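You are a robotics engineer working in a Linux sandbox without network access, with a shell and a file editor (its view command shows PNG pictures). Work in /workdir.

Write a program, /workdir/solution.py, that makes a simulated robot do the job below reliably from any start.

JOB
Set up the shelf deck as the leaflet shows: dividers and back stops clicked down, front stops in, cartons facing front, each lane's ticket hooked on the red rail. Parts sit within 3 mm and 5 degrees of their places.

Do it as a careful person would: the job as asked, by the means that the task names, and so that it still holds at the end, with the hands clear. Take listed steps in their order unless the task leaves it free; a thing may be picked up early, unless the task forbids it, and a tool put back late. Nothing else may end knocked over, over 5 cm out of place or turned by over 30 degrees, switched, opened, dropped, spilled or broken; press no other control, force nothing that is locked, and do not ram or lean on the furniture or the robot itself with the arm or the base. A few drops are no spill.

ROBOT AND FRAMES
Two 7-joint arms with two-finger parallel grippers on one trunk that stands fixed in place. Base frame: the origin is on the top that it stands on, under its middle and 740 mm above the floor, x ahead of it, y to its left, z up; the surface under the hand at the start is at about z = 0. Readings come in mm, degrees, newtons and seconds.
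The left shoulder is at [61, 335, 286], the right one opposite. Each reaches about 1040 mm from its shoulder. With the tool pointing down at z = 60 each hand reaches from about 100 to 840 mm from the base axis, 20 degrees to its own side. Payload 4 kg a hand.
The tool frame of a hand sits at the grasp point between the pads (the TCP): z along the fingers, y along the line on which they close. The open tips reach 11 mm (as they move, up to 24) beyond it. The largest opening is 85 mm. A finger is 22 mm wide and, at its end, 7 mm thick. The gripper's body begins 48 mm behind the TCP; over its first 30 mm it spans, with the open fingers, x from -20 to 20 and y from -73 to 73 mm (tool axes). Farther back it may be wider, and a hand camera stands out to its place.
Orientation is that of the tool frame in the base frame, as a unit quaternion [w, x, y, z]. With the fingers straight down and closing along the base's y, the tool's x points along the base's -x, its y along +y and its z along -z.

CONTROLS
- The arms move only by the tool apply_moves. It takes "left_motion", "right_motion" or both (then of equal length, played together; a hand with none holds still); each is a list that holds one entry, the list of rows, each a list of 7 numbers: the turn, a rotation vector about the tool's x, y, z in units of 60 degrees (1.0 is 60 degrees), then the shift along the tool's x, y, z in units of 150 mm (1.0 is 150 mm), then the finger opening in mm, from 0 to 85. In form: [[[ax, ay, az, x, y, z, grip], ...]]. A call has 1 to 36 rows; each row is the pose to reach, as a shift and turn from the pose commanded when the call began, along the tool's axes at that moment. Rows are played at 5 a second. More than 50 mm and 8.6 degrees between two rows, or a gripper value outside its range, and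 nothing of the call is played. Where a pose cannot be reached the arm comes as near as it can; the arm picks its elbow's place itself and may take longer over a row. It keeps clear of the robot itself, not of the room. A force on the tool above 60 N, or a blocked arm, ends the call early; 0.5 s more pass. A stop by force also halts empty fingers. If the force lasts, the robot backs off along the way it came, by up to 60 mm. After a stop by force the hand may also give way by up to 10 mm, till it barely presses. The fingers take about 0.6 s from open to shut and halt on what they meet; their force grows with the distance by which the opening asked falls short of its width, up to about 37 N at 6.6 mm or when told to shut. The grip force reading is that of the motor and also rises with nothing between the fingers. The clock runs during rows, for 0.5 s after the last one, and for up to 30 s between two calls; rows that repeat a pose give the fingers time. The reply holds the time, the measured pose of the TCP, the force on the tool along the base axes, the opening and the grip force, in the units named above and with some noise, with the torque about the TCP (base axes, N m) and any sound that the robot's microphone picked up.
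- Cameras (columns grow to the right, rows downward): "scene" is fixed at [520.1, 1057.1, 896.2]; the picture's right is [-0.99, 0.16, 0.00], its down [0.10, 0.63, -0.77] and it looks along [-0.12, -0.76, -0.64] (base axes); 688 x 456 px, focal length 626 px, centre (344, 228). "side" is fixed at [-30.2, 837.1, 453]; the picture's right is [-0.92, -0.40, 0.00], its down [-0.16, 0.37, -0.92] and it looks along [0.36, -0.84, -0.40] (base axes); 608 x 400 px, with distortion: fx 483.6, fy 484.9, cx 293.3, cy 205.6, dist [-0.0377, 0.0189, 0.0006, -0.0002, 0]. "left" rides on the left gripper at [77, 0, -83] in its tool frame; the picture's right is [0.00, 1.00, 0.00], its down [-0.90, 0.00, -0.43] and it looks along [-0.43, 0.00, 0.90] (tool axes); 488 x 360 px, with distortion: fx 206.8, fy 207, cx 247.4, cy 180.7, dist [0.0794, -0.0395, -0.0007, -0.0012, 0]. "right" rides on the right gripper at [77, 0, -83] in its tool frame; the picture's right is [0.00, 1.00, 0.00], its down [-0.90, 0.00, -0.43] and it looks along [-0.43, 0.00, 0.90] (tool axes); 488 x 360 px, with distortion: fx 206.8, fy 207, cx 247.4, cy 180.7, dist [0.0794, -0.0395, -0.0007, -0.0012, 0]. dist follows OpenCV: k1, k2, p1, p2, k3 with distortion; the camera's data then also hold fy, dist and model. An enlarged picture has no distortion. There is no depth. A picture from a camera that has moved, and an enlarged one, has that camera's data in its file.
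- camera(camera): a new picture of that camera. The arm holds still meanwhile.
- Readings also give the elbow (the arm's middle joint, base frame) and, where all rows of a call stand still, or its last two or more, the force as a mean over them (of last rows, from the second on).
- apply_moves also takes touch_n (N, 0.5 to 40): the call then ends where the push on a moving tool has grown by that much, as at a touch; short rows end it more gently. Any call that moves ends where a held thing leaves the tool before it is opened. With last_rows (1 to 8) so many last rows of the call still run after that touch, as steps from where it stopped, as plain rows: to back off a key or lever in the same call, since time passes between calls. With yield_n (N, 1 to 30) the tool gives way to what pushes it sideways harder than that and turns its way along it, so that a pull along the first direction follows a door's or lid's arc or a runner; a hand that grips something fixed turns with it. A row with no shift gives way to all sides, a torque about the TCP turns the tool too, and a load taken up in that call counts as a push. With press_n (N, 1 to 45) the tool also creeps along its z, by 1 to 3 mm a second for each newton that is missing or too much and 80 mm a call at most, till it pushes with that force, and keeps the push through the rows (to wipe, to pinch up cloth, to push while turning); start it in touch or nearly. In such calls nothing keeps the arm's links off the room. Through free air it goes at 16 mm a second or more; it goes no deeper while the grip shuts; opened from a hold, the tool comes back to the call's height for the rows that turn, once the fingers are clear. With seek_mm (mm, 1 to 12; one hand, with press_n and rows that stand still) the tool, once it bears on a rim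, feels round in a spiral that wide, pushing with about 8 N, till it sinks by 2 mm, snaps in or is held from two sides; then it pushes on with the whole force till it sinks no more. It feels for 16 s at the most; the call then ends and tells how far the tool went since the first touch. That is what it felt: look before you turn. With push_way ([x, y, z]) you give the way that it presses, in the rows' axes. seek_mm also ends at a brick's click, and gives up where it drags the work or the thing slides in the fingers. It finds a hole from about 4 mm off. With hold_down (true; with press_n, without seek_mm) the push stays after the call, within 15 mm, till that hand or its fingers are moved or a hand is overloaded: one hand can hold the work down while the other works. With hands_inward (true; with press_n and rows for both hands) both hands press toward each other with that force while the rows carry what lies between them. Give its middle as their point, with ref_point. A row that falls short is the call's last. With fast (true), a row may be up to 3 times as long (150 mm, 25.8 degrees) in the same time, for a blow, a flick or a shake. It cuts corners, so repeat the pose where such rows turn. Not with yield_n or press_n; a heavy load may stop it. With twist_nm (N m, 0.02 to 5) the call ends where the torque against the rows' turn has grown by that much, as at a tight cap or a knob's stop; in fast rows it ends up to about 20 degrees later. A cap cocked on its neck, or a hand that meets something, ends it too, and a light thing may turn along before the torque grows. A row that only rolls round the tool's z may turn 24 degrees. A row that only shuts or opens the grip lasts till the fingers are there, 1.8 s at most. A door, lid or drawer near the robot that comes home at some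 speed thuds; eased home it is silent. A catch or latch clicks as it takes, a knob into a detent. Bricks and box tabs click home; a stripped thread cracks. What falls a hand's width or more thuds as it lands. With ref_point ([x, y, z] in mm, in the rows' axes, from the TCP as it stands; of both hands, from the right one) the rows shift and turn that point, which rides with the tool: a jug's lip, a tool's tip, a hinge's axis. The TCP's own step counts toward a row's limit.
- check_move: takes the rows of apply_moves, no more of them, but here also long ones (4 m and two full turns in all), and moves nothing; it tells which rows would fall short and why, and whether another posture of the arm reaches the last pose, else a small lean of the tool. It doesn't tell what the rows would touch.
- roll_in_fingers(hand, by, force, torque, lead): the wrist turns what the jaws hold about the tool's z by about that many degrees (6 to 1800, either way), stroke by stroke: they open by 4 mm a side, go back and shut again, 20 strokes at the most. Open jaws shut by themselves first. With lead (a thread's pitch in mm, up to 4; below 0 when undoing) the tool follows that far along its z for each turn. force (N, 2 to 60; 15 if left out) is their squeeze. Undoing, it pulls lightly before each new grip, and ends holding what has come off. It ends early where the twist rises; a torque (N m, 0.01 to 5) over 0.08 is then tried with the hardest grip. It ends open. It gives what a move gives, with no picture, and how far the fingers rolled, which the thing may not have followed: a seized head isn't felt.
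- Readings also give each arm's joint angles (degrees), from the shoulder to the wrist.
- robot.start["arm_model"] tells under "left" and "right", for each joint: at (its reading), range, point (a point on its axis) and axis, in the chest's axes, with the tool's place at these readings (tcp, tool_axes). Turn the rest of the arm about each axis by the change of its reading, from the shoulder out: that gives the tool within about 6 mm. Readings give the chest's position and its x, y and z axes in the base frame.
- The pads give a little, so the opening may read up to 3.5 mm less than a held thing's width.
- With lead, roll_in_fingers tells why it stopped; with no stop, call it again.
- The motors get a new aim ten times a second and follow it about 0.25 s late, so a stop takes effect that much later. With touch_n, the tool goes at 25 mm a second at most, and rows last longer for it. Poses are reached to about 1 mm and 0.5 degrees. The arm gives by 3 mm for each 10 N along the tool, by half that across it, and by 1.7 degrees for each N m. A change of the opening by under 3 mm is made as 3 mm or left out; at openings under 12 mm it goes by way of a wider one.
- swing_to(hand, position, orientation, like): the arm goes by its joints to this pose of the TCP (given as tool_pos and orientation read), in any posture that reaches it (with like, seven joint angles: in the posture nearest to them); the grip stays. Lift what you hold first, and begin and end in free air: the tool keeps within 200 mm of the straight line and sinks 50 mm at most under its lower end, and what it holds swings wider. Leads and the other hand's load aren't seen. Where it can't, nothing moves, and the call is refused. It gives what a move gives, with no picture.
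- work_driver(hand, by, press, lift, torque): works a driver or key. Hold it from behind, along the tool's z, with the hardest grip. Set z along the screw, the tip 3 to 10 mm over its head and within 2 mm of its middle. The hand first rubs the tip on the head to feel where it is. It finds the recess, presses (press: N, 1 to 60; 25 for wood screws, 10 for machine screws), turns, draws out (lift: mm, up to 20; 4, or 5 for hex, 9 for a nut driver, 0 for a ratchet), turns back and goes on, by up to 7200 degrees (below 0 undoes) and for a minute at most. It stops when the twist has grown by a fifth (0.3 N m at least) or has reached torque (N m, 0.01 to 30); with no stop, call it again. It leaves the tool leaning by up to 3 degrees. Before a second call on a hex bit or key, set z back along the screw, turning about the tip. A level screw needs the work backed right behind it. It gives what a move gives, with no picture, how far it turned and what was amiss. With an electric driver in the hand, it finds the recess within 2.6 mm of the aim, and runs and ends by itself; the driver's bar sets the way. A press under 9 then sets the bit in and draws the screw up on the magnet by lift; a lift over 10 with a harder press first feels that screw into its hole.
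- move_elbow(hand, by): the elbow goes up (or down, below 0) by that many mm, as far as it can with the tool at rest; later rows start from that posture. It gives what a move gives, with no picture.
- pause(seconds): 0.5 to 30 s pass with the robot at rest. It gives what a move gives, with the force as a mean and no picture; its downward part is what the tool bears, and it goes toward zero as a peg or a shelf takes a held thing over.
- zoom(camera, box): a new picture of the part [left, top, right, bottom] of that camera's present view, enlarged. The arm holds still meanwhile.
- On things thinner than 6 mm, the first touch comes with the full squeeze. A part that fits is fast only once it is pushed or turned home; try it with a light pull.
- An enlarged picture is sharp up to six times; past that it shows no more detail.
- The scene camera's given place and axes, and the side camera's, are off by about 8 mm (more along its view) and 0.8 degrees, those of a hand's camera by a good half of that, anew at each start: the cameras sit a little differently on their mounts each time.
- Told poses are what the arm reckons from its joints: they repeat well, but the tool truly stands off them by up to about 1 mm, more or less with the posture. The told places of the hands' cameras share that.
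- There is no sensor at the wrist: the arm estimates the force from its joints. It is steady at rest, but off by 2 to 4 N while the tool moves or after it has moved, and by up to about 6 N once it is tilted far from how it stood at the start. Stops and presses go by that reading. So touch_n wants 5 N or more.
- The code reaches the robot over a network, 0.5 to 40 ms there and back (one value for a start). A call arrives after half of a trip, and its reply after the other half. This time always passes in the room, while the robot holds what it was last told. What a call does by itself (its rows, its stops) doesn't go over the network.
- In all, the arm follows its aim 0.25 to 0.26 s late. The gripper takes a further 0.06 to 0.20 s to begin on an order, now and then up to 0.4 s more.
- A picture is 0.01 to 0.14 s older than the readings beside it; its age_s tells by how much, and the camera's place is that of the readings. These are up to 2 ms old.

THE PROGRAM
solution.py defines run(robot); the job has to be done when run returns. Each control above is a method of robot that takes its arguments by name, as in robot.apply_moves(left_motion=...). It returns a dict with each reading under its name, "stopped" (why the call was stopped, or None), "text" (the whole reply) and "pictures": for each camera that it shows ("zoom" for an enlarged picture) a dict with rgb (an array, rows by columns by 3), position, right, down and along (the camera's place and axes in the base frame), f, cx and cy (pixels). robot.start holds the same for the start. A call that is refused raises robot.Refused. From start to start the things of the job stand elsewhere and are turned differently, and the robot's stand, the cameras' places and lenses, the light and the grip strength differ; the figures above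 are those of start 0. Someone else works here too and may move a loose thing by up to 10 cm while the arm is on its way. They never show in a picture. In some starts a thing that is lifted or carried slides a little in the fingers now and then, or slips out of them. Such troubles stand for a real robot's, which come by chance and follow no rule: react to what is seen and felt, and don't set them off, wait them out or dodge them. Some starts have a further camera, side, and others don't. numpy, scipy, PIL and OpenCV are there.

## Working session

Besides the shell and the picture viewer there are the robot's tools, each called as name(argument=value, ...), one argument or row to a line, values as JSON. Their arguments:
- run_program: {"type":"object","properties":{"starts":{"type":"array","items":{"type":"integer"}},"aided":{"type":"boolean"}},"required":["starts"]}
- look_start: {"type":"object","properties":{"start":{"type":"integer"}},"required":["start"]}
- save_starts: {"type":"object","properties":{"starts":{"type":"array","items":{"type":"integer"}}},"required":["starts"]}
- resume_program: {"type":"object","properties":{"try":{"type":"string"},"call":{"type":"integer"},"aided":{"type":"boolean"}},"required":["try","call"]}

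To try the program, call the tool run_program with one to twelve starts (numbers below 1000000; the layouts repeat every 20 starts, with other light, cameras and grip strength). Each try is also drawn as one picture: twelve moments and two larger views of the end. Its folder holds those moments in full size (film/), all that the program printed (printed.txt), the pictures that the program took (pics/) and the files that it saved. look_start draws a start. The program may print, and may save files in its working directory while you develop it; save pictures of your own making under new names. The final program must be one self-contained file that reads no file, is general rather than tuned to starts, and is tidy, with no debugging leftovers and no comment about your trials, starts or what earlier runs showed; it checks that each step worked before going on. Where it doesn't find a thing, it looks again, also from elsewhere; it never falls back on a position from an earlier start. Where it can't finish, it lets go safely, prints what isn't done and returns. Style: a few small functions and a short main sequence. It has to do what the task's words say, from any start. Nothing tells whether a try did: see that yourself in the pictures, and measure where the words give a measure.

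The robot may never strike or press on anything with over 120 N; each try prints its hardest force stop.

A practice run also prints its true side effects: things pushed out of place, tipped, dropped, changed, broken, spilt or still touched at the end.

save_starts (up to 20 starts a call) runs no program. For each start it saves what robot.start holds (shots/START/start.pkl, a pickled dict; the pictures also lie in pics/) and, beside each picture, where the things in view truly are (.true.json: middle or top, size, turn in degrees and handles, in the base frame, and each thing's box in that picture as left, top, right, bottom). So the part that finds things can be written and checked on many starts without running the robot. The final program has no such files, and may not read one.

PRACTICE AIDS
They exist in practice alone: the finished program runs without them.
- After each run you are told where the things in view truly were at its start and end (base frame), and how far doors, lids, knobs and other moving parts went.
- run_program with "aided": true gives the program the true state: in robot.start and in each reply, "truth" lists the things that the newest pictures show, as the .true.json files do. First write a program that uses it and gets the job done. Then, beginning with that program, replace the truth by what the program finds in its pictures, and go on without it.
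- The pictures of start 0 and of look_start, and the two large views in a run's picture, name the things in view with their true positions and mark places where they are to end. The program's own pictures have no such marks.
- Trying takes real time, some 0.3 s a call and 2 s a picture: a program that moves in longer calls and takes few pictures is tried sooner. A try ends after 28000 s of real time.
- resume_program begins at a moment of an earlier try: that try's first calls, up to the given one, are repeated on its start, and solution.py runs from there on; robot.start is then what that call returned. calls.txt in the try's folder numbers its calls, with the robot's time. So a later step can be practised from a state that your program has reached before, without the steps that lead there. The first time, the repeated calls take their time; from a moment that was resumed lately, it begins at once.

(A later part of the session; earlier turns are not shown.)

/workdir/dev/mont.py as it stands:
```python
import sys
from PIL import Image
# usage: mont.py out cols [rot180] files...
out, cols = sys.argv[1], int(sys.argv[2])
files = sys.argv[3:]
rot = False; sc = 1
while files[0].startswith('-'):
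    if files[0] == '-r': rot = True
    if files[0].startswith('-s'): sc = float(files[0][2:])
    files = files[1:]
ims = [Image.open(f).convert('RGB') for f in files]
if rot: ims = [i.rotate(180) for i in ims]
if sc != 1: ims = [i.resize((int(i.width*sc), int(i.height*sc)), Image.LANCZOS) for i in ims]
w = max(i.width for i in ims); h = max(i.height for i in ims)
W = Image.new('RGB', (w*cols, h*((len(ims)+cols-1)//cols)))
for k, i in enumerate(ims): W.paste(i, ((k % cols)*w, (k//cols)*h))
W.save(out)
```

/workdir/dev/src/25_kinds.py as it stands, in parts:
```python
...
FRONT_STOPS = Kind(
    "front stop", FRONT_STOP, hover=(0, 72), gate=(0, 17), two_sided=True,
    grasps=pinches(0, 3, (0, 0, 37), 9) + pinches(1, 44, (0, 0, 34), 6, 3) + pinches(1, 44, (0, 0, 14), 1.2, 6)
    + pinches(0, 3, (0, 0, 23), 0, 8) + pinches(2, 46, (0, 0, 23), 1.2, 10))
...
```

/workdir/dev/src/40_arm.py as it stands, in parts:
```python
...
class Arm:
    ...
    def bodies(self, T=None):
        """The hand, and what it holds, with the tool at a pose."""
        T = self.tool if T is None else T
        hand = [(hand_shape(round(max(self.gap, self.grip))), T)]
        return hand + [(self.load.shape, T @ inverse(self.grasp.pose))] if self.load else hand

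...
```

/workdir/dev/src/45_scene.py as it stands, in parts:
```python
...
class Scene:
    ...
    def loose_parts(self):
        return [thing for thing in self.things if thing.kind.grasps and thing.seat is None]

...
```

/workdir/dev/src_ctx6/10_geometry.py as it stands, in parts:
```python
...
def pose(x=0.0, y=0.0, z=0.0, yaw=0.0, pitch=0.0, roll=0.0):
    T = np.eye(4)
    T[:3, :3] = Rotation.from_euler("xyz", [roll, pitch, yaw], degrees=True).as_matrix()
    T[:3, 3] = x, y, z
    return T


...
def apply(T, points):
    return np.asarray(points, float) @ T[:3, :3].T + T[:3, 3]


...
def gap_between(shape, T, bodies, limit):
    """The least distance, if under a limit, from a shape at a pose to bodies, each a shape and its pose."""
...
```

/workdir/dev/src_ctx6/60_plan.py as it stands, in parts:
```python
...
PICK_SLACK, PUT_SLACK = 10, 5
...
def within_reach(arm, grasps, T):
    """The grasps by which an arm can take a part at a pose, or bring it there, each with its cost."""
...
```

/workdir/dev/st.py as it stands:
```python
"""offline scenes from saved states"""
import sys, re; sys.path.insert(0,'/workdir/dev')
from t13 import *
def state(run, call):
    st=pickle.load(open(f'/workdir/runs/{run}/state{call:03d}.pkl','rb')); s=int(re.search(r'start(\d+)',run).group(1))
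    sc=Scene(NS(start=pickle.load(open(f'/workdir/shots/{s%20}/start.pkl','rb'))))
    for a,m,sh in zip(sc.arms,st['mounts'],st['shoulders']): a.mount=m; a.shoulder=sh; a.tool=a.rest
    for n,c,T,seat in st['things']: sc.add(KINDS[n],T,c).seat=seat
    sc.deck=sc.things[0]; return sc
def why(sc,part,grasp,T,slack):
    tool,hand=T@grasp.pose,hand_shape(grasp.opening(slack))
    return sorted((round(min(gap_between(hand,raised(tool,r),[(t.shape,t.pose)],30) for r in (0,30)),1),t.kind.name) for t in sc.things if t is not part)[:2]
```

run_program(
  starts=[41,47,48,49],
)

```text
start 41: the program ran to its end; ended at 1864 s after 1412 calls; force stops 0; side effects: none; picture: runs/021_start41/film.png
truly, at the start (base frame, mm): front stop middle [225.0, -63.0, 28.0], turned -58.0 degrees; serum carton middle [406.0, -242.0, 50.0], turned -102.0 degrees; serum carton middle [566.0, -106.0, 50.0], turned -111.0 degrees; price ticket middle [131.0, -68.0, 39.0], turned -89.0 degrees; front stop middle [266.0, -129.0, 28.0], turned -58.0 degrees; serum carton middle [413.0, 6.0, 50.0], turned -93.0 degrees; serum carton middle [470.0, -204.0, 50.0], turned -68.0 degrees; price ticket middle [133.0, -146.0, 39.0], turned -89.0 degrees; front stop middle [307.0, -195.0, 28.0], turned -58.0 degrees; serum carton middle [406.0, -80.0, 50.0], turned -73.0 degrees; serum carton middle [485.0, 11.0, 50.0], turned -91.0 degrees; price ticket middle [129.0, 10.0, 39.0], turned -89.0 degrees; lane divider middle [274.0, 327.0, 29.0], turned -81.0 degrees; lane divider middle [258.0, 391.0, 29.0], turned -93.0 degrees; lane divider middle [304.0, 448.0, 29.0], turned -99.0 degrees; lane divider middle [300.0, 517.0, 29.0], turned -84.0 degrees
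truly, at the end (base frame, mm): front stop middle [291.0, 106.0, 45.0], turned -90.0 degrees; serum carton middle [347.0, 234.0, 84.0], turned -90.0 degrees; serum carton middle [312.0, 234.0, 84.0], turned -90.0 degrees; price ticket middle [269.0, 233.0, 43.0], turned -90.0 degrees; front stop middle [291.0, 234.0, 45.0], turned -90.0 degrees; serum carton middle [347.0, 170.0, 84.0], turned -90.0 degrees; serum carton middle [312.0, 170.0, 84.0], turned -89.0 degrees; price ticket middle [269.0, 170.0, 43.0], turned -90.0 degrees; front stop middle [291.0, 170.0, 45.0], turned 90.0 degrees; serum carton middle [312.0, 105.0, 84.0], turned -90.0 degrees; serum carton middle [348.0, 106.0, 84.0], turned -90.0 degrees; price ticket middle [268.0, 106.0, 43.0], turned -90.0 degrees; lane divider middle [353.0, 138.0, 63.0], turned -90.0 degrees; lane divider middle [353.0, 74.0, 63.0], turned -90.0 degrees; lane divider middle [353.0, 202.0, 63.0], turned -90.0 degrees; lane divider middle [353.0, 266.0, 63.0], turned -90.0 degrees

start 47: the program ran to its end; ended at 1365 s after 1042 calls; force stops 0; side effects: none; picture: runs/021_start47/film.png
truly, at the start (base frame, mm): front stop middle [273.0, -34.0, 28.0], turned -100.0 degrees; serum carton middle [345.0, -116.0, 50.0], turned -101.0 degrees; serum carton middle [572.0, -105.0, 50.0], turned -100.0 degrees; price ticket middle [127.0, 12.0, 39.0], turned -86.0 degrees; front stop middle [259.0, -111.0, 28.0], turned -100.0 degrees; serum carton middle [376.0, 1.0, 50.0], turned -76.0 degrees; serum carton middle [453.0, -183.0, 50.0], turned -105.0 degrees; price ticket middle [133.0, -65.0, 39.0], turned -86.0 degrees; front stop middle [245.0, -188.0, 28.0], turned -100.0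 degrees; serum carton middle [434.0, 10.0, 50.0], turned -90.0 degrees; serum carton middle [435.0, -74.0, 50.0], turned -90.0 degrees; price ticket middle [121.0, 90.0, 39.0], turned -86.0 degrees; lane divider middle [320.0, 356.0, 29.0], turned -91.0 degrees; lane divider middle [298.0, 399.0, 29.0], turned -90.0 degrees; lane divider middle [345.0, 459.0, 29.0], turned -93.0 degrees; lane divider middle [317.0, 527.0, 29.0], turned -72.0 degrees
truly, at the end (base frame, mm): front stop middle [291.0, 234.0, 45.0], turned -90.0 degrees; serum carton middle [311.0, 234.0, 84.0], turned -90.0 degrees; serum carton middle [347.0, 234.0, 84.0], turned -90.0 degrees; price ticket middle [268.0, 236.0, 43.0], turned -90.0 degrees; front stop middle [291.0, 170.0, 45.0], turned -90.0 degrees; serum carton middle [346.0, 170.0, 84.0], turned -89.0 degrees; serum carton middle [311.0, 169.0, 84.0], turned -92.0 degrees; price ticket middle [269.0, 171.0, 43.0], turned -90.0 degrees; front stop middle [290.0, 106.0, 45.0], turned -90.0 degrees; serum carton middle [348.0, 107.0, 84.0], turned -90.0 degrees; serum carton middle [313.0, 105.0, 84.0], turned -90.0 degrees; price ticket middle [269.0, 105.0, 43.0], turned -90.0 degrees; lane divider middle [353.0, 74.0, 63.0], turned -90.0 degrees; lane divider middle [353.0, 138.0, 63.0], turned -90.0 degrees; lane divider middle [353.0, 202.0, 63.0], turned -90.0 degrees; lane divider middle [353.0, 266.0, 63.0], turned -90.0 degrees

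start 48: the program ran to its end; ended at 1467 s after 1123 calls; force stops 0; side effects: none; picture: runs/021_start48/film.png
truly, at the start (base frame, mm): front stop middle [298.0, -153.0, 28.0], turned -85.0 degrees; serum carton middle [385.0, -332.0, 50.0], turned -98.0 degrees; serum carton middle [576.0, -191.0, 50.0], turned -72.0 degrees; price ticket middle [226.0, -189.0, 39.0], turned -84.0 degrees; front stop middle [305.0, -231.0, 28.0], turned -85.0 degrees; serum carton middle [377.0, -98.0, 50.0], turned -90.0 degrees; serum carton middle [510.0, -333.0, 50.0], turned -121.0 degrees; price ticket middle [234.0, -266.0, 39.0], turned -84.0 degrees; front stop middle [313.0, -309.0, 28.0], turned -85.0 degrees; serum carton middle [432.0, -207.0, 50.0], turned -66.0 degrees; serum carton middle [482.0, -127.0, 50.0], turned -55.0 degrees; price ticket middle [217.0, -111.0, 39.0], turned -84.0 degrees; lane divider middle [202.0, 235.0, 29.0], turned -71.0 degrees; lane divider middle [347.0, 305.0, 29.0], turned -94.0 degrees; lane divider middle [291.0, 355.0, 29.0], turned -84.0 degrees; lane divider middle [303.0, 417.0, 29.0], turned -83.0 degrees
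truly, at the end (base frame, mm): front stop middle [291.0, 134.0, 45.0], turned -90.0 degrees; serum carton middle [347.0, 134.0, 84.0], turned -90.0 degrees; serum carton middle [312.0, 134.0, 84.0], turned -90.0 degrees; price ticket middle [269.0, 136.0, 43.0], turned -90.0 degrees; front stop middle [291.0, 70.0, 45.0], turned 90.0 degrees; serum carton middle [347.0, 70.0, 84.0], turned -90.0 degrees; serum carton middle [312.0, 68.0, 84.0], turned -90.0 degrees; price ticket middle [269.0, 69.0, 43.0], turned -90.0 degrees; front stop middle [291.0, 6.0, 45.0], turned -90.0 degrees; serum carton middle [311.0, 6.0, 84.0], turned -90.0 degrees; serum carton middle [347.0, 6.0, 84.0], turned -90.0 degrees; price ticket middle [269.0, 4.0, 43.0], turned -90.0 degrees; lane divider middle [353.0, -26.0, 63.0], turned 90.0 degrees; lane divider middle [353.0, 102.0, 63.0], turned -90.0 degrees; lane divider middle [353.0, 38.0, 63.0], turned -90.0 degrees; lane divider middle [353.0, 166.0, 63.0], turned -90.0 degrees

start 49: the program ran to its end; ended at 518 s after 441 calls; force stops 0; side effects: none; picture: runs/021_start49/film.png
truly, at the start (base frame, mm): front stop middle [308.0, -136.0, 28.0], turned -95.0 degrees; serum carton middle [426.0, -272.0, 50.0], turned -90.0 degrees; serum carton middle [544.0, -159.0, 50.0], turned -70.0 degrees; price ticket middle [194.0, -143.0, 39.0], turned -70.0 degrees; front stop middle [301.0, -214.0, 28.0], turned -95.0 degrees; serum carton middle [488.0, 15.0, 50.0], turned -92.0 degrees; serum carton middle [483.0, -316.0, 50.0], turned -102.0 degrees; price ticket middle [220.0, -216.0, 39.0], turned -70.0 degrees; front stop middle [294.0, -291.0, 28.0], turned -95.0 degrees; serum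 carton middle [464.0, -185.0, 50.0], turned 166.0 degrees; serum carton middle [416.0, -110.0, 50.0], turned -76.0 degrees; price ticket middle [167.0, -70.0, 39.0], turned -70.0 degrees; lane divider middle [295.0, 220.0, 29.0], turned -88.0 degrees; lane divider middle [328.0, 287.0, 29.0], turned -87.0 degrees; lane divider middle [230.0, 325.0, 29.0], turned -90.0 degrees; lane divider middle [312.0, 418.0, 29.0], turned -93.0 degrees
truly, at the end (base frame, mm): front stop middle [291.0, 134.0, 45.0], turned -90.0 degrees; serum carton middle [426.0, -272.0, 50.0], turned -90.0 degrees; serum carton middle [544.0, -159.0, 50.0], turned -70.0 degrees; price ticket middle [194.0, -143.0, 39.0], turned -70.0 degrees; front stop middle [253.0, -172.0, 2.0], turned 103.0 degrees; serum carton middle [488.0, 15.0, 50.0], turned -92.0 degrees; serum carton middle [483.0, -316.0, 50.0], turned -102.0 degrees; price ticket middle [220.0, -216.0, 39.0], turned -70.0 degrees; front stop middle [291.0, 70.0, 45.0], turned -90.0 degrees; serum carton middle [464.0, -185.0, 50.0], turned 166.0 degrees; serum carton middle [416.0, -110.0, 50.0], turned -76.0 degrees; price ticket middle [167.0, -70.0, 39.0], turned -70.0 degrees; lane divider middle [353.0, -26.0, 63.0], turned -90.0 degrees; lane divider middle [353.0, 166.0, 63.0], turned -90.0 degrees; lane divider middle [353.0, 38.0, 63.0], turned -90.0 degrees; lane divider middle [353.0, 102.0, 63.0], turned -90.0 degrees
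Stopped, as there is no way to bring the front stop to its place. Not done: front stop, pink carton, blue carton, green carton, pink carton, blue carton, green carton, pink ticket, blue ticket, green ticket
```

```bash
cd /workdir; python3 dev/ev.py 021 | cut -c1-420; cat dev/ev.py
```

```text
== 021_start41
  back stop: c265:L0 DROP(456,353,128) c334:found(357,427,24 p60 r180) L0 empty MISS c405:found(520,433,0 p0 r0) L0 DROP(487,367,128) c467:found(313,366,20 p-90 r132) L20H ok
  front stop: c569:L2 DROP(266,123,128) c636:found(264,4,1 p-90 r-170) L2 ok
  front stop: ASIDE-front L23 BLOCKED c776:found(436,410,1 p-90 r-0) L24H ok
  carton pink: c817:L1 DROP(405,142,137) c884:found(443,80,18 p80 r-1) R5 ok
  carton green: c1027:R18 DROP(412,-68,155) c1095:found(378,-104,17 p-90 r-82) R36H ok
  ticket blue: c1173:R5 DROP(156,30,156) c1246:found(129,12,20 p-0 r-1) R5 ok
  ticket green: c1277:L6 DROP(160,-75,155) c1350:found(168,-318,4 p90 r-73) R16 ok
== 021_start47
  carton pink: c395:L0 DROP(345,-117,130) c467:found(345,-153,28 p0 r90) L1 ok
  carton blue: c487:L0 DROP(434,10,155) c550:found(413,-13,17 p90 r16) L15 seen0.42 DROP(420,-43,154) c622:found(421,-127,28 p0 r90) R20H seen0.47 MISS c680:found(413,-10,17 p90 r17) L20H ok
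  carton blue: ASIDE-carton L4 DROP(450,-183,130) c860:found(454,-186,0 p0 r0) R41H ok
== 021_start48
  divider: c75:L0 DROP(349,305,121) c142:found(341,308,0 p0 r0) L0 ok
  divider: c237:R2 DROP(240,169,120) c302:found(223,241,8 p0 r97) R22H ok
  back stop: c378:L0 empty MISS c445:found(390,312,0 p0 r0) L0 ok
  back stop: c482:L20H DROP(414,376,150) c548:found(428,422,20 p-90 r124) L20H ok
  carton pink: c689:R0 DROP(575,-192,129) c756:found(584,-229,28 p-0 r90) R2 ok
  carton green: c890:R22 seen0.43 deck(-0,4,0.0) ok
  ticket blue: c944:L5 DROP(262,6,110) c1011:found(208,8,4 p-90 r-82) L30H ok
== 021_start49
  front stop: c346:R2 DROP(299,-142,127) c405:found(276,-166,1 p-90 r14) R4 ok
  front stop: ASIDE-front BLOCKED ASIDE-front BLOCKED ASIDE-front BLOCKED ASIDE-front BLOCKED ASIDE-front BLOCKED ASIDE-front BLOCKED ASIDE-front BLOCKED ASIDE-front BLOCKED ASIDE-front BLOCKED ASIDE-front BLOCKED ASIDE-front BLOCKED ASIDE-front BLOCKED ASIDE-front BLOCKED ASIDE-front BLOCKED **FAILED**
"""ev.py RUNPREFIX...: one line per step that had any trouble"""
import sys, glob, re
num=lambda s:[float(v) for v in re.findall(r'-?\d+\.?\d*',s)]
SHORT={'is not where it was':'MISS','finds no way':'NOWAY','does not get there':'NOGET','was held up':'HELDUP','there is no way':'BLOCKED','does not go in':'NOTIN','does not click':'NOCLICK','not in sight':'UNSEEN','sit right':'NOTSIT','awkwardly':'AWKWARD','cannot meet':'NOMEET'}
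for d in [d for a in sys.argv[1:] for d in sorted(glob.glob(f'/workdir/runs/{a}'+'*'*('_' not in a)))]:
    steps=[]; cur=[]; name=''
    for l in open(d+'/log.txt').read().splitlines():
        m=re.match(r'\s*\d+ (c\d+)\s+[\d.]+ (.*)',l)
        if not m: continue
        c,b=m.group(1),m.group(2).strip(); w=b.split()[0]; v=num(b)
        if w=='plan':
            name=re.match(r'plan (.*?) \[',b).group(1).replace(' None','').replace(' grey','').replace(' black','')
            cur.append('%s%s%.0f%s'%(c+':' if not cur else '',re.search('left|right',b).group(0)[0].upper(),num(b.split('total')[1])[0],'H'*('HANDOVER' in b)))
        elif w in('DROPPED','SLIPPED'): cur.append('%s(%.0f,%.0f,%.0f)'%(w[:4],*v[:3]))
        elif w=='FOUND': cur.append('%s:found(%.0f,%.0f,%.0f p%.0f r%.0f)'%(c,*v[:3],*v[4:6]))
        elif w=='ASIDE': cur.append('ASIDE-'+b.split()[1])
        elif w=='SOUGHT': cur.append('seek')
        elif w=='STOPPED' and 'it sank' not in b and 'held thing left' not in b: cur.append(c+':STOP['+b[8:70]+']')
        elif w=='TROUBLE':
            k=next((s for k,s in SHORT.items() if k in b),b)
            if 'deck' in b: k+='-deck'
            if not(k=='MISS' and cur and cur[-1][:4] in('DROP','SLIP')): cur.append(k)
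        elif w=='seen' and v[0]<.5: cur.append('seen%.2f'%v[0])
        elif w=='grip' and (v[1]<3 or v[0]<1.5): cur.append('empty')
        elif w=='MOVED' and (max(map(abs,v[1:3]))>2 or abs(v[3])>.6): cur.append('deck(%.0f,%.0f,%.1f)'%tuple(v[1:4]))
        elif w=='FAILED': steps.append((name,cur+['**FAILED**'])); cur=[]
        elif w=='sits' and v[0]>=.3 and v[7]<2.5 and v[8]<4.2: steps.append((name,cur+['ok'])); cur=[]
    if cur: steps.append((name,cur+['**END**']))
    print('==',d.split('/')[-1])
    for n,s in steps:
        if len([e for e in s if e!='seek'])>2 or s[-1]!='ok': print(' ',n+':',' '.join(s))
```

```bash
cd /workdir && awk '$2>="c346" && length($2)==4' runs/021_start49/log.txt | grep -v "  go \|anchor\|option\|bearings" | cut -c1-250 | head -60; python3 dev/mont.py view/a.png 2 runs/021_start49/s4*.jpg $(ls runs/021_start49/film/*.png | tail -1)
```

```text
 470 c346 358.1   sits 0.81 [0.31 -0.67 -0.55 -0.10 0.40 0.07] 0.96 0.42
 470 c346 358.1 plan front stop None [301.2 -212.7 5.0 175.0 0.00 0.00] right total 1.78 w 3 pick [301.2 -212.7 57.1 -95.0 0.00 0.00] put [290.8 71.2 74.1 -89.9 0.07 -0.01]  crowd 0.00 1.08
 475 c350 364.8    check: right hand would fall short: row 12, 13, 14 (row 12: the arm would meet the other arm; short by 15.0 mm and 0.0 degrees; no clear posture reaches the last pose from here; it does with the tool turned by [15.0, 0.0, 0.0] degr
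 478 c353 369.4   unwound left [-9.9 -2.50 4.3 104.8 0.10 78.0 14.4]
 480 c357 371.7   seen 0.73 [0.13 -0.39 0.00] 0.32
 484 c359 377.7   at [0.02 -0.27 0.31 0.25 0.07 -0.08] [-0.30 0.30 1.80]
 486 c360 379.0   grip 2.80 33.1 [0.50 0.60 2.00]
 490 c363 383.3    heard thud
 490 c363 383.3 DROPPED front stop [298.6 -142.0 126.8 176.2 -0.24 0.24]
 490 c363 383.3 TROUBLE a front stop is not where it was
 510 c385 403.6    check carton [416.2 -108.2 50.0] 0.89 3
 510 c385 403.6    check ticket [193.5 -141.8 39.0] 0.87 4
 510 c385 403.6    check ticket [220.6 -215.0 39.0] 0.80 4
 544 c385 403.6    likely [0.70 0.17 0.02 0.00] turned [0.61 0.61 0.68 0.70 0.45 0.40 0.39 0.45] [0.61 0.61 0.68 0.70 0.45 0.40 0.39 0.45]
 589 c405 450.7    likely [0.76 0.20] turned [0.66 0.66 0.75 0.76 0.44 0.42 0.42 0.44] [0.66 0.66 0.75 0.76 0.44 0.42 0.42 0.44]
 589 c405 450.7   sighting 0.76 [276.0 -165.9 0.59 -66.3 -89.1 79.9]
 589 c405 450.7 FOUND AGAIN front stop [276.0 -165.9 1.00 0.00 -90.0 13.6] 0.76
 590 c405 450.7 plan front stop None [294.4 -290.4 5.0 175.0 0.00 0.00] right total 3.6 w 3 pick [294.6 -287.8 56.8 -95.0 -10.0 0.00] put [290.8 73.8 73.8 -89.9 -9.9 -0.01]  crowd 0.00 2.61
 599 c410 467.2   seen 0.85 [0.36 -0.86 0.01] 0.35
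 604 c412 473.8   at [-0.18 -0.38 -0.29 0.08 -0.07 0.04] [0.50 0.10 1.60]
 605 c413 475.5   grip 2.80 32.4 [0.70 -0.80 1.40]
 619 c420 485.1 MOVED deck 0.65 [0.04 -1.08 -0.07]
 621 c422 485.1   hold 2 0.82 [-0.05 0.15 0.46 0.03 0.54 0.02]
 628 c424 490.6   touch 0.31 [-0.08 -0.22] [1.90 -1.00 4.0]
 635 c431 495.1   sits 0.76 [0.09 0.11 0.09 -0.07 0.05 0.20] 0.20 0.22
 635 c431 495.1 ASIDE front stop [276.0 -165.9 1.00 0.00 -90.0 13.6]
 636 c431 495.1 TROUBLE there is no way to bring the front stop to its place
 636 c431 495.1 ASIDE front stop [276.0 -165.9 1.00 0.00 -90.0 13.6]
 637 c431 495.1 TROUBLE there is no way to bring the front stop to its place
 637 c431 495.1 ASIDE front stop [276.0 -165.9 1.00 0.00 -90.0 13.6]
 638 c431 495.1 TROUBLE there is no way to bring the front stop to its place
 638 c431 495.1 ASIDE front stop [276.0 -165.9 1.00 0.00 -90.0 13.6]
 639 c431 495.1 TROUBLE there is no way to bring the front stop to its place
 639 c431 495.1 ASIDE front stop [276.0 -165.9 1.00 0.00 -90.0 13.6]
 640 c431 495.1 TROUBLE there is no way to bring the front stop to its place
 640 c431 495.1 ASIDE front stop [276.0 -165.9 1.00 0.00 -90.0 13.6]
 641 c431 495.1 TROUBLE there is no way to bring the front stop to its place
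 642 c431 495.1 ASIDE front stop [276.0 -165.9 1.00 0.00 -90.0 13.6]
 643 c431 495.1 TROUBLE there is no way to bring the front stop to its place
 643 c431 495.1 ASIDE front stop [276.0 -165.9 1.00 0.00 -90.0 13.6]
 644 c431 495.1 TROUBLE there is no way to bring the front stop to its place
 644 c431 495.1 ASIDE front stop [276.0 -165.9 1.00 0.00 -90.0 13.6]
 645 c431 495.1 TROUBLE there is no way to bring the front stop to its place
 645 c431 495.1 ASIDE front stop [276.0 -165.9 1.00 0.00 -90.0 13.6]
 645 c431 495.1 TROUBLE there is no way to bring the front stop to its place
 646 c431 495.1 ASIDE front stop [276.0 -165.9 1.00 0.00 -90.0 13.6]
 646 c431 495.1 TROUBLE there is no way to bring the front stop to its place
 646 c431 495.1 ASIDE front stop [276.0 -165.9 1.00 0.00 -90.0 13.6]
 647 c431 495.1 TROUBLE there is no way to bring the front stop to its place
 647 c431 495.1 ASIDE front stop [276.0 -165.9 1.00 0.00 -90.0 13.6]
 647 c431 495.1 TROUBLE there is no way to bring the front stop to its place
 648 c431 495.1 ASIDE front stop [276.0 -165.9 1.00 0.00 -90.0 13.6]
 648 c431 495.1 TROUBLE there is no way to bring the front stop to its place
 648 c431 495.1 FAILED there is no way to bring the front stop to its place
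 657 c434 509.1   unwound left [-4.1 -2.80 9.8 105.0 0.50 77.9 13.6]
 662 c439 516.1   unwound right [-7.5 -2.80 6.3 105.0 0.30 77.7 14.0]
```

View /workdir/view/a.png

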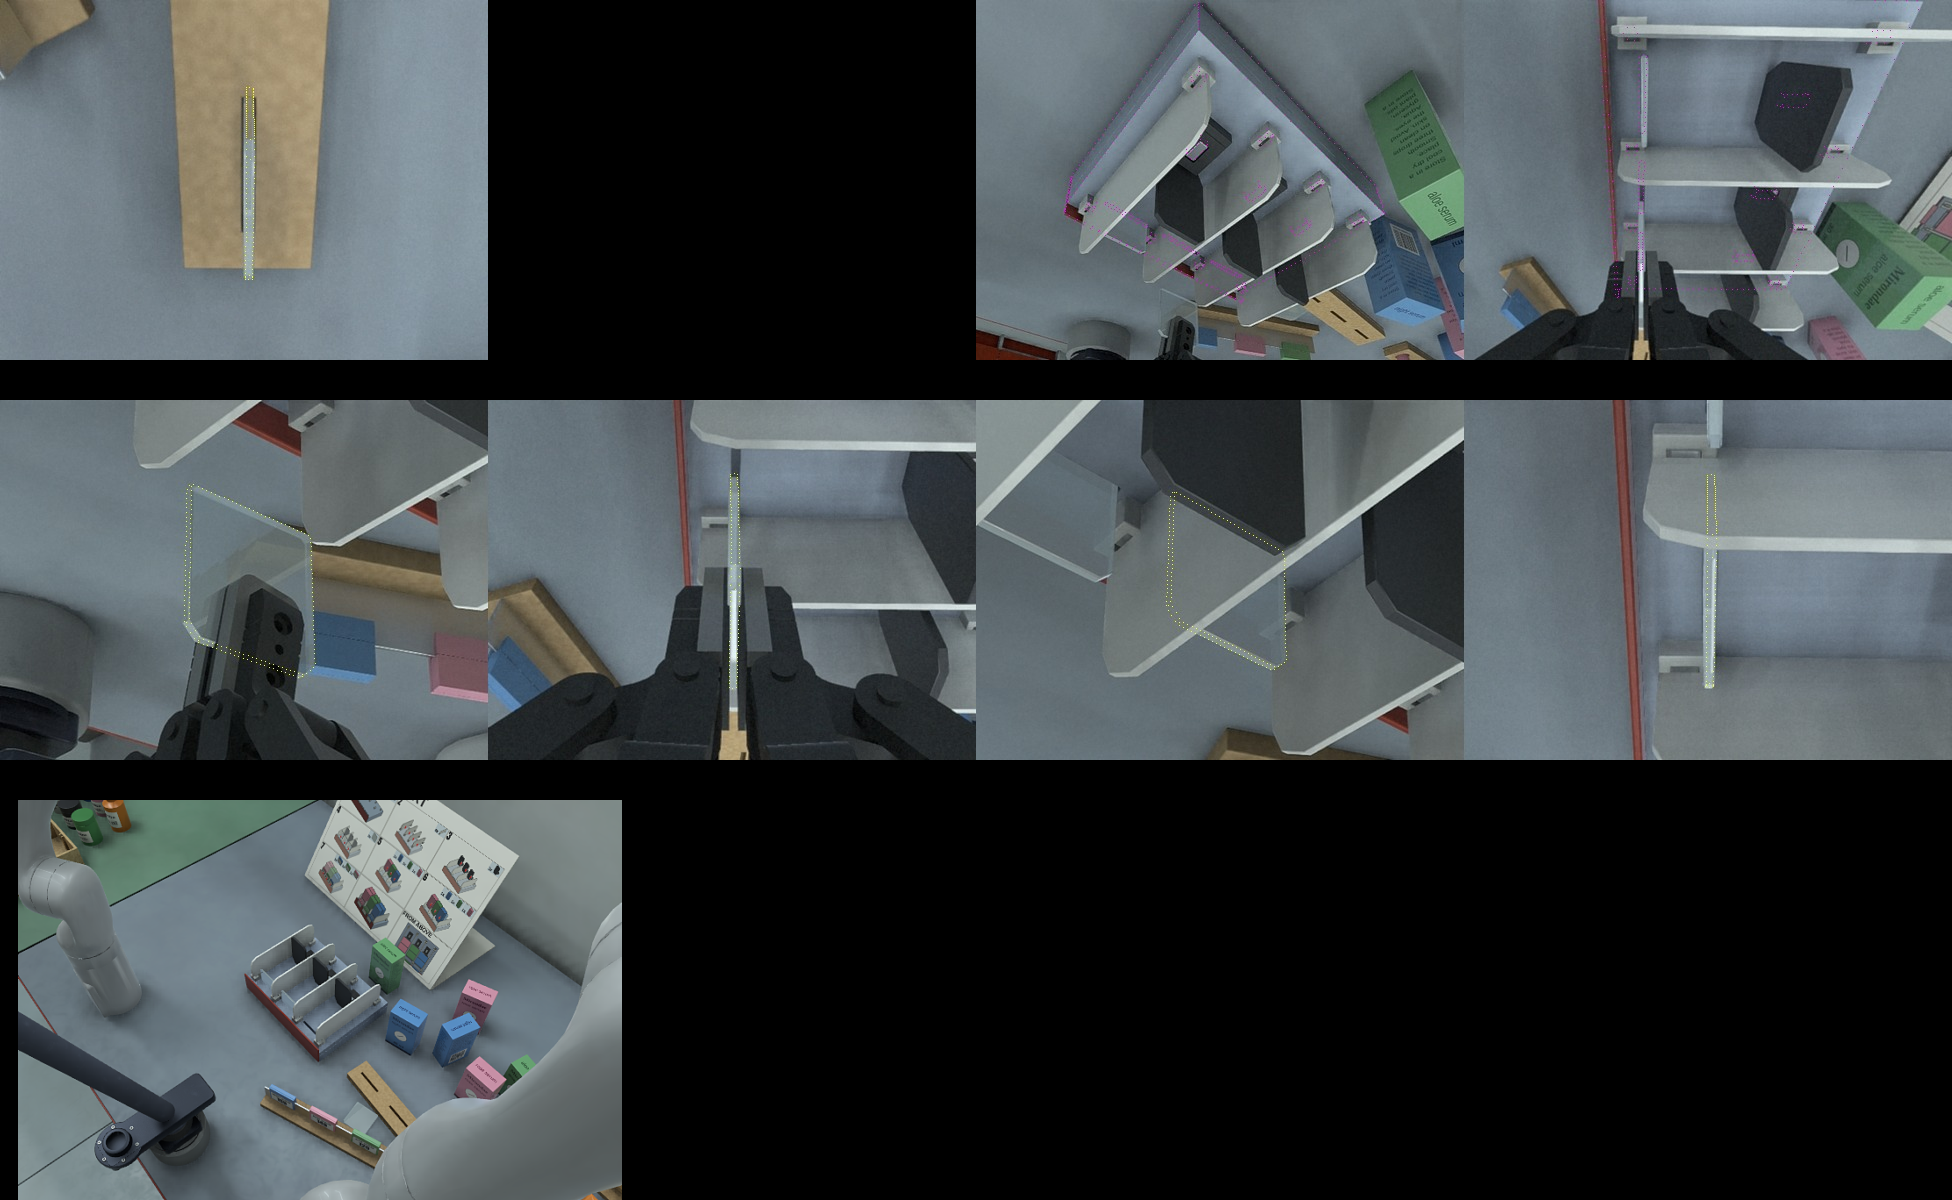

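```bash
cd /workdir/dev && cat > t36.py <<'E'
from st import *
sc=state('021_start49',431)
part=[t for t in sc.loose_parts() if t.kind is FRONT_STOPS][0]
others=sc.bodies(part)+sc.posts
print([(t.kind.name,round(gap_between(part.shape,part.pose,[(t.shape,t.pose)],60),1)) for t in sc.things if t is not part and gap_between(part.shape,part.pose,[(t.shape,t.pose)],60)<60])
for way in range(60,160,10):
    print(way,[round(gap_between(part.shape,pose(*apply(pose(yaw=way),[l,0,0]))@part.pose,others,50),1) for l in (15,30,45,60,75,90,105)])
for arm in sc.arms:
    c=within_reach(arm,part.kind.grasps,part.pose)
    print(arm.name,[(g.width,round(v,1),why(sc,part,g,part.pose,PICK_SLACK)) for g,v in c.items() if (part.pose@g.pose)[2,2]<-0.99])
E
python3 t36.py | sed 's/np.float64//g'
```

```text
[('rack of the front stops', (0.2)), ('rack of the tickets', (1.8)), ('ticket', (25.6)), ('ticket', (22.4))]
60 [0.0, 0.0, 0.0, 0.0, 0.0, 0.0, 0.0]
70 [0.0, 0.0, 0.0, 0.0, 0.0, 0.0, (0.8)]
80 [0.0, 0.0, 0.0, 0.0, 0.0, 0.0, 0.0]
90 [(1.5), (2.8), (4.1), (4.4), (5.6), (7.0), 0.0]
100 [(4.1), (6.7), (9.2), (11.8), (14.4), (14.1), (11.9)]
110 [(1.7), (1.6), (1.5), (1.4), (1.3), (1.2), (1.2)]
120 [0.0, 0.0, 0.0, 0.0, 0.0, 0.0, 0.0]
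130 [0.0, 0.0, 0.0, 0.0, 0.0, 0.0, 0.0]
140 [0.0, 0.0, 0.0, 0.0, 0.0, 0.0, 0.0]
150 [0.0, 0.0, 0.0, 0.0, 0.0, 0.0, 0.0]
left [(44, (3.0), [((1.0), 'rack of the tickets'), ((6.3), 'ticket')]), (44, (2.2), [((1.0), 'rack of the tickets'), ((6.3), 'ticket')]), (44, (4.5), [(0.0, 'rack of the front stops'), ((19.3), 'rack of the tickets')]), (44, (3.6), [(0.0, 'rack of the front stops'), ((19.3), 'rack of the tickets')]), (46, (5.7), [(0.0, 'rack of the front stops'), (0.0, 'rack of the tickets')])]
right []
```

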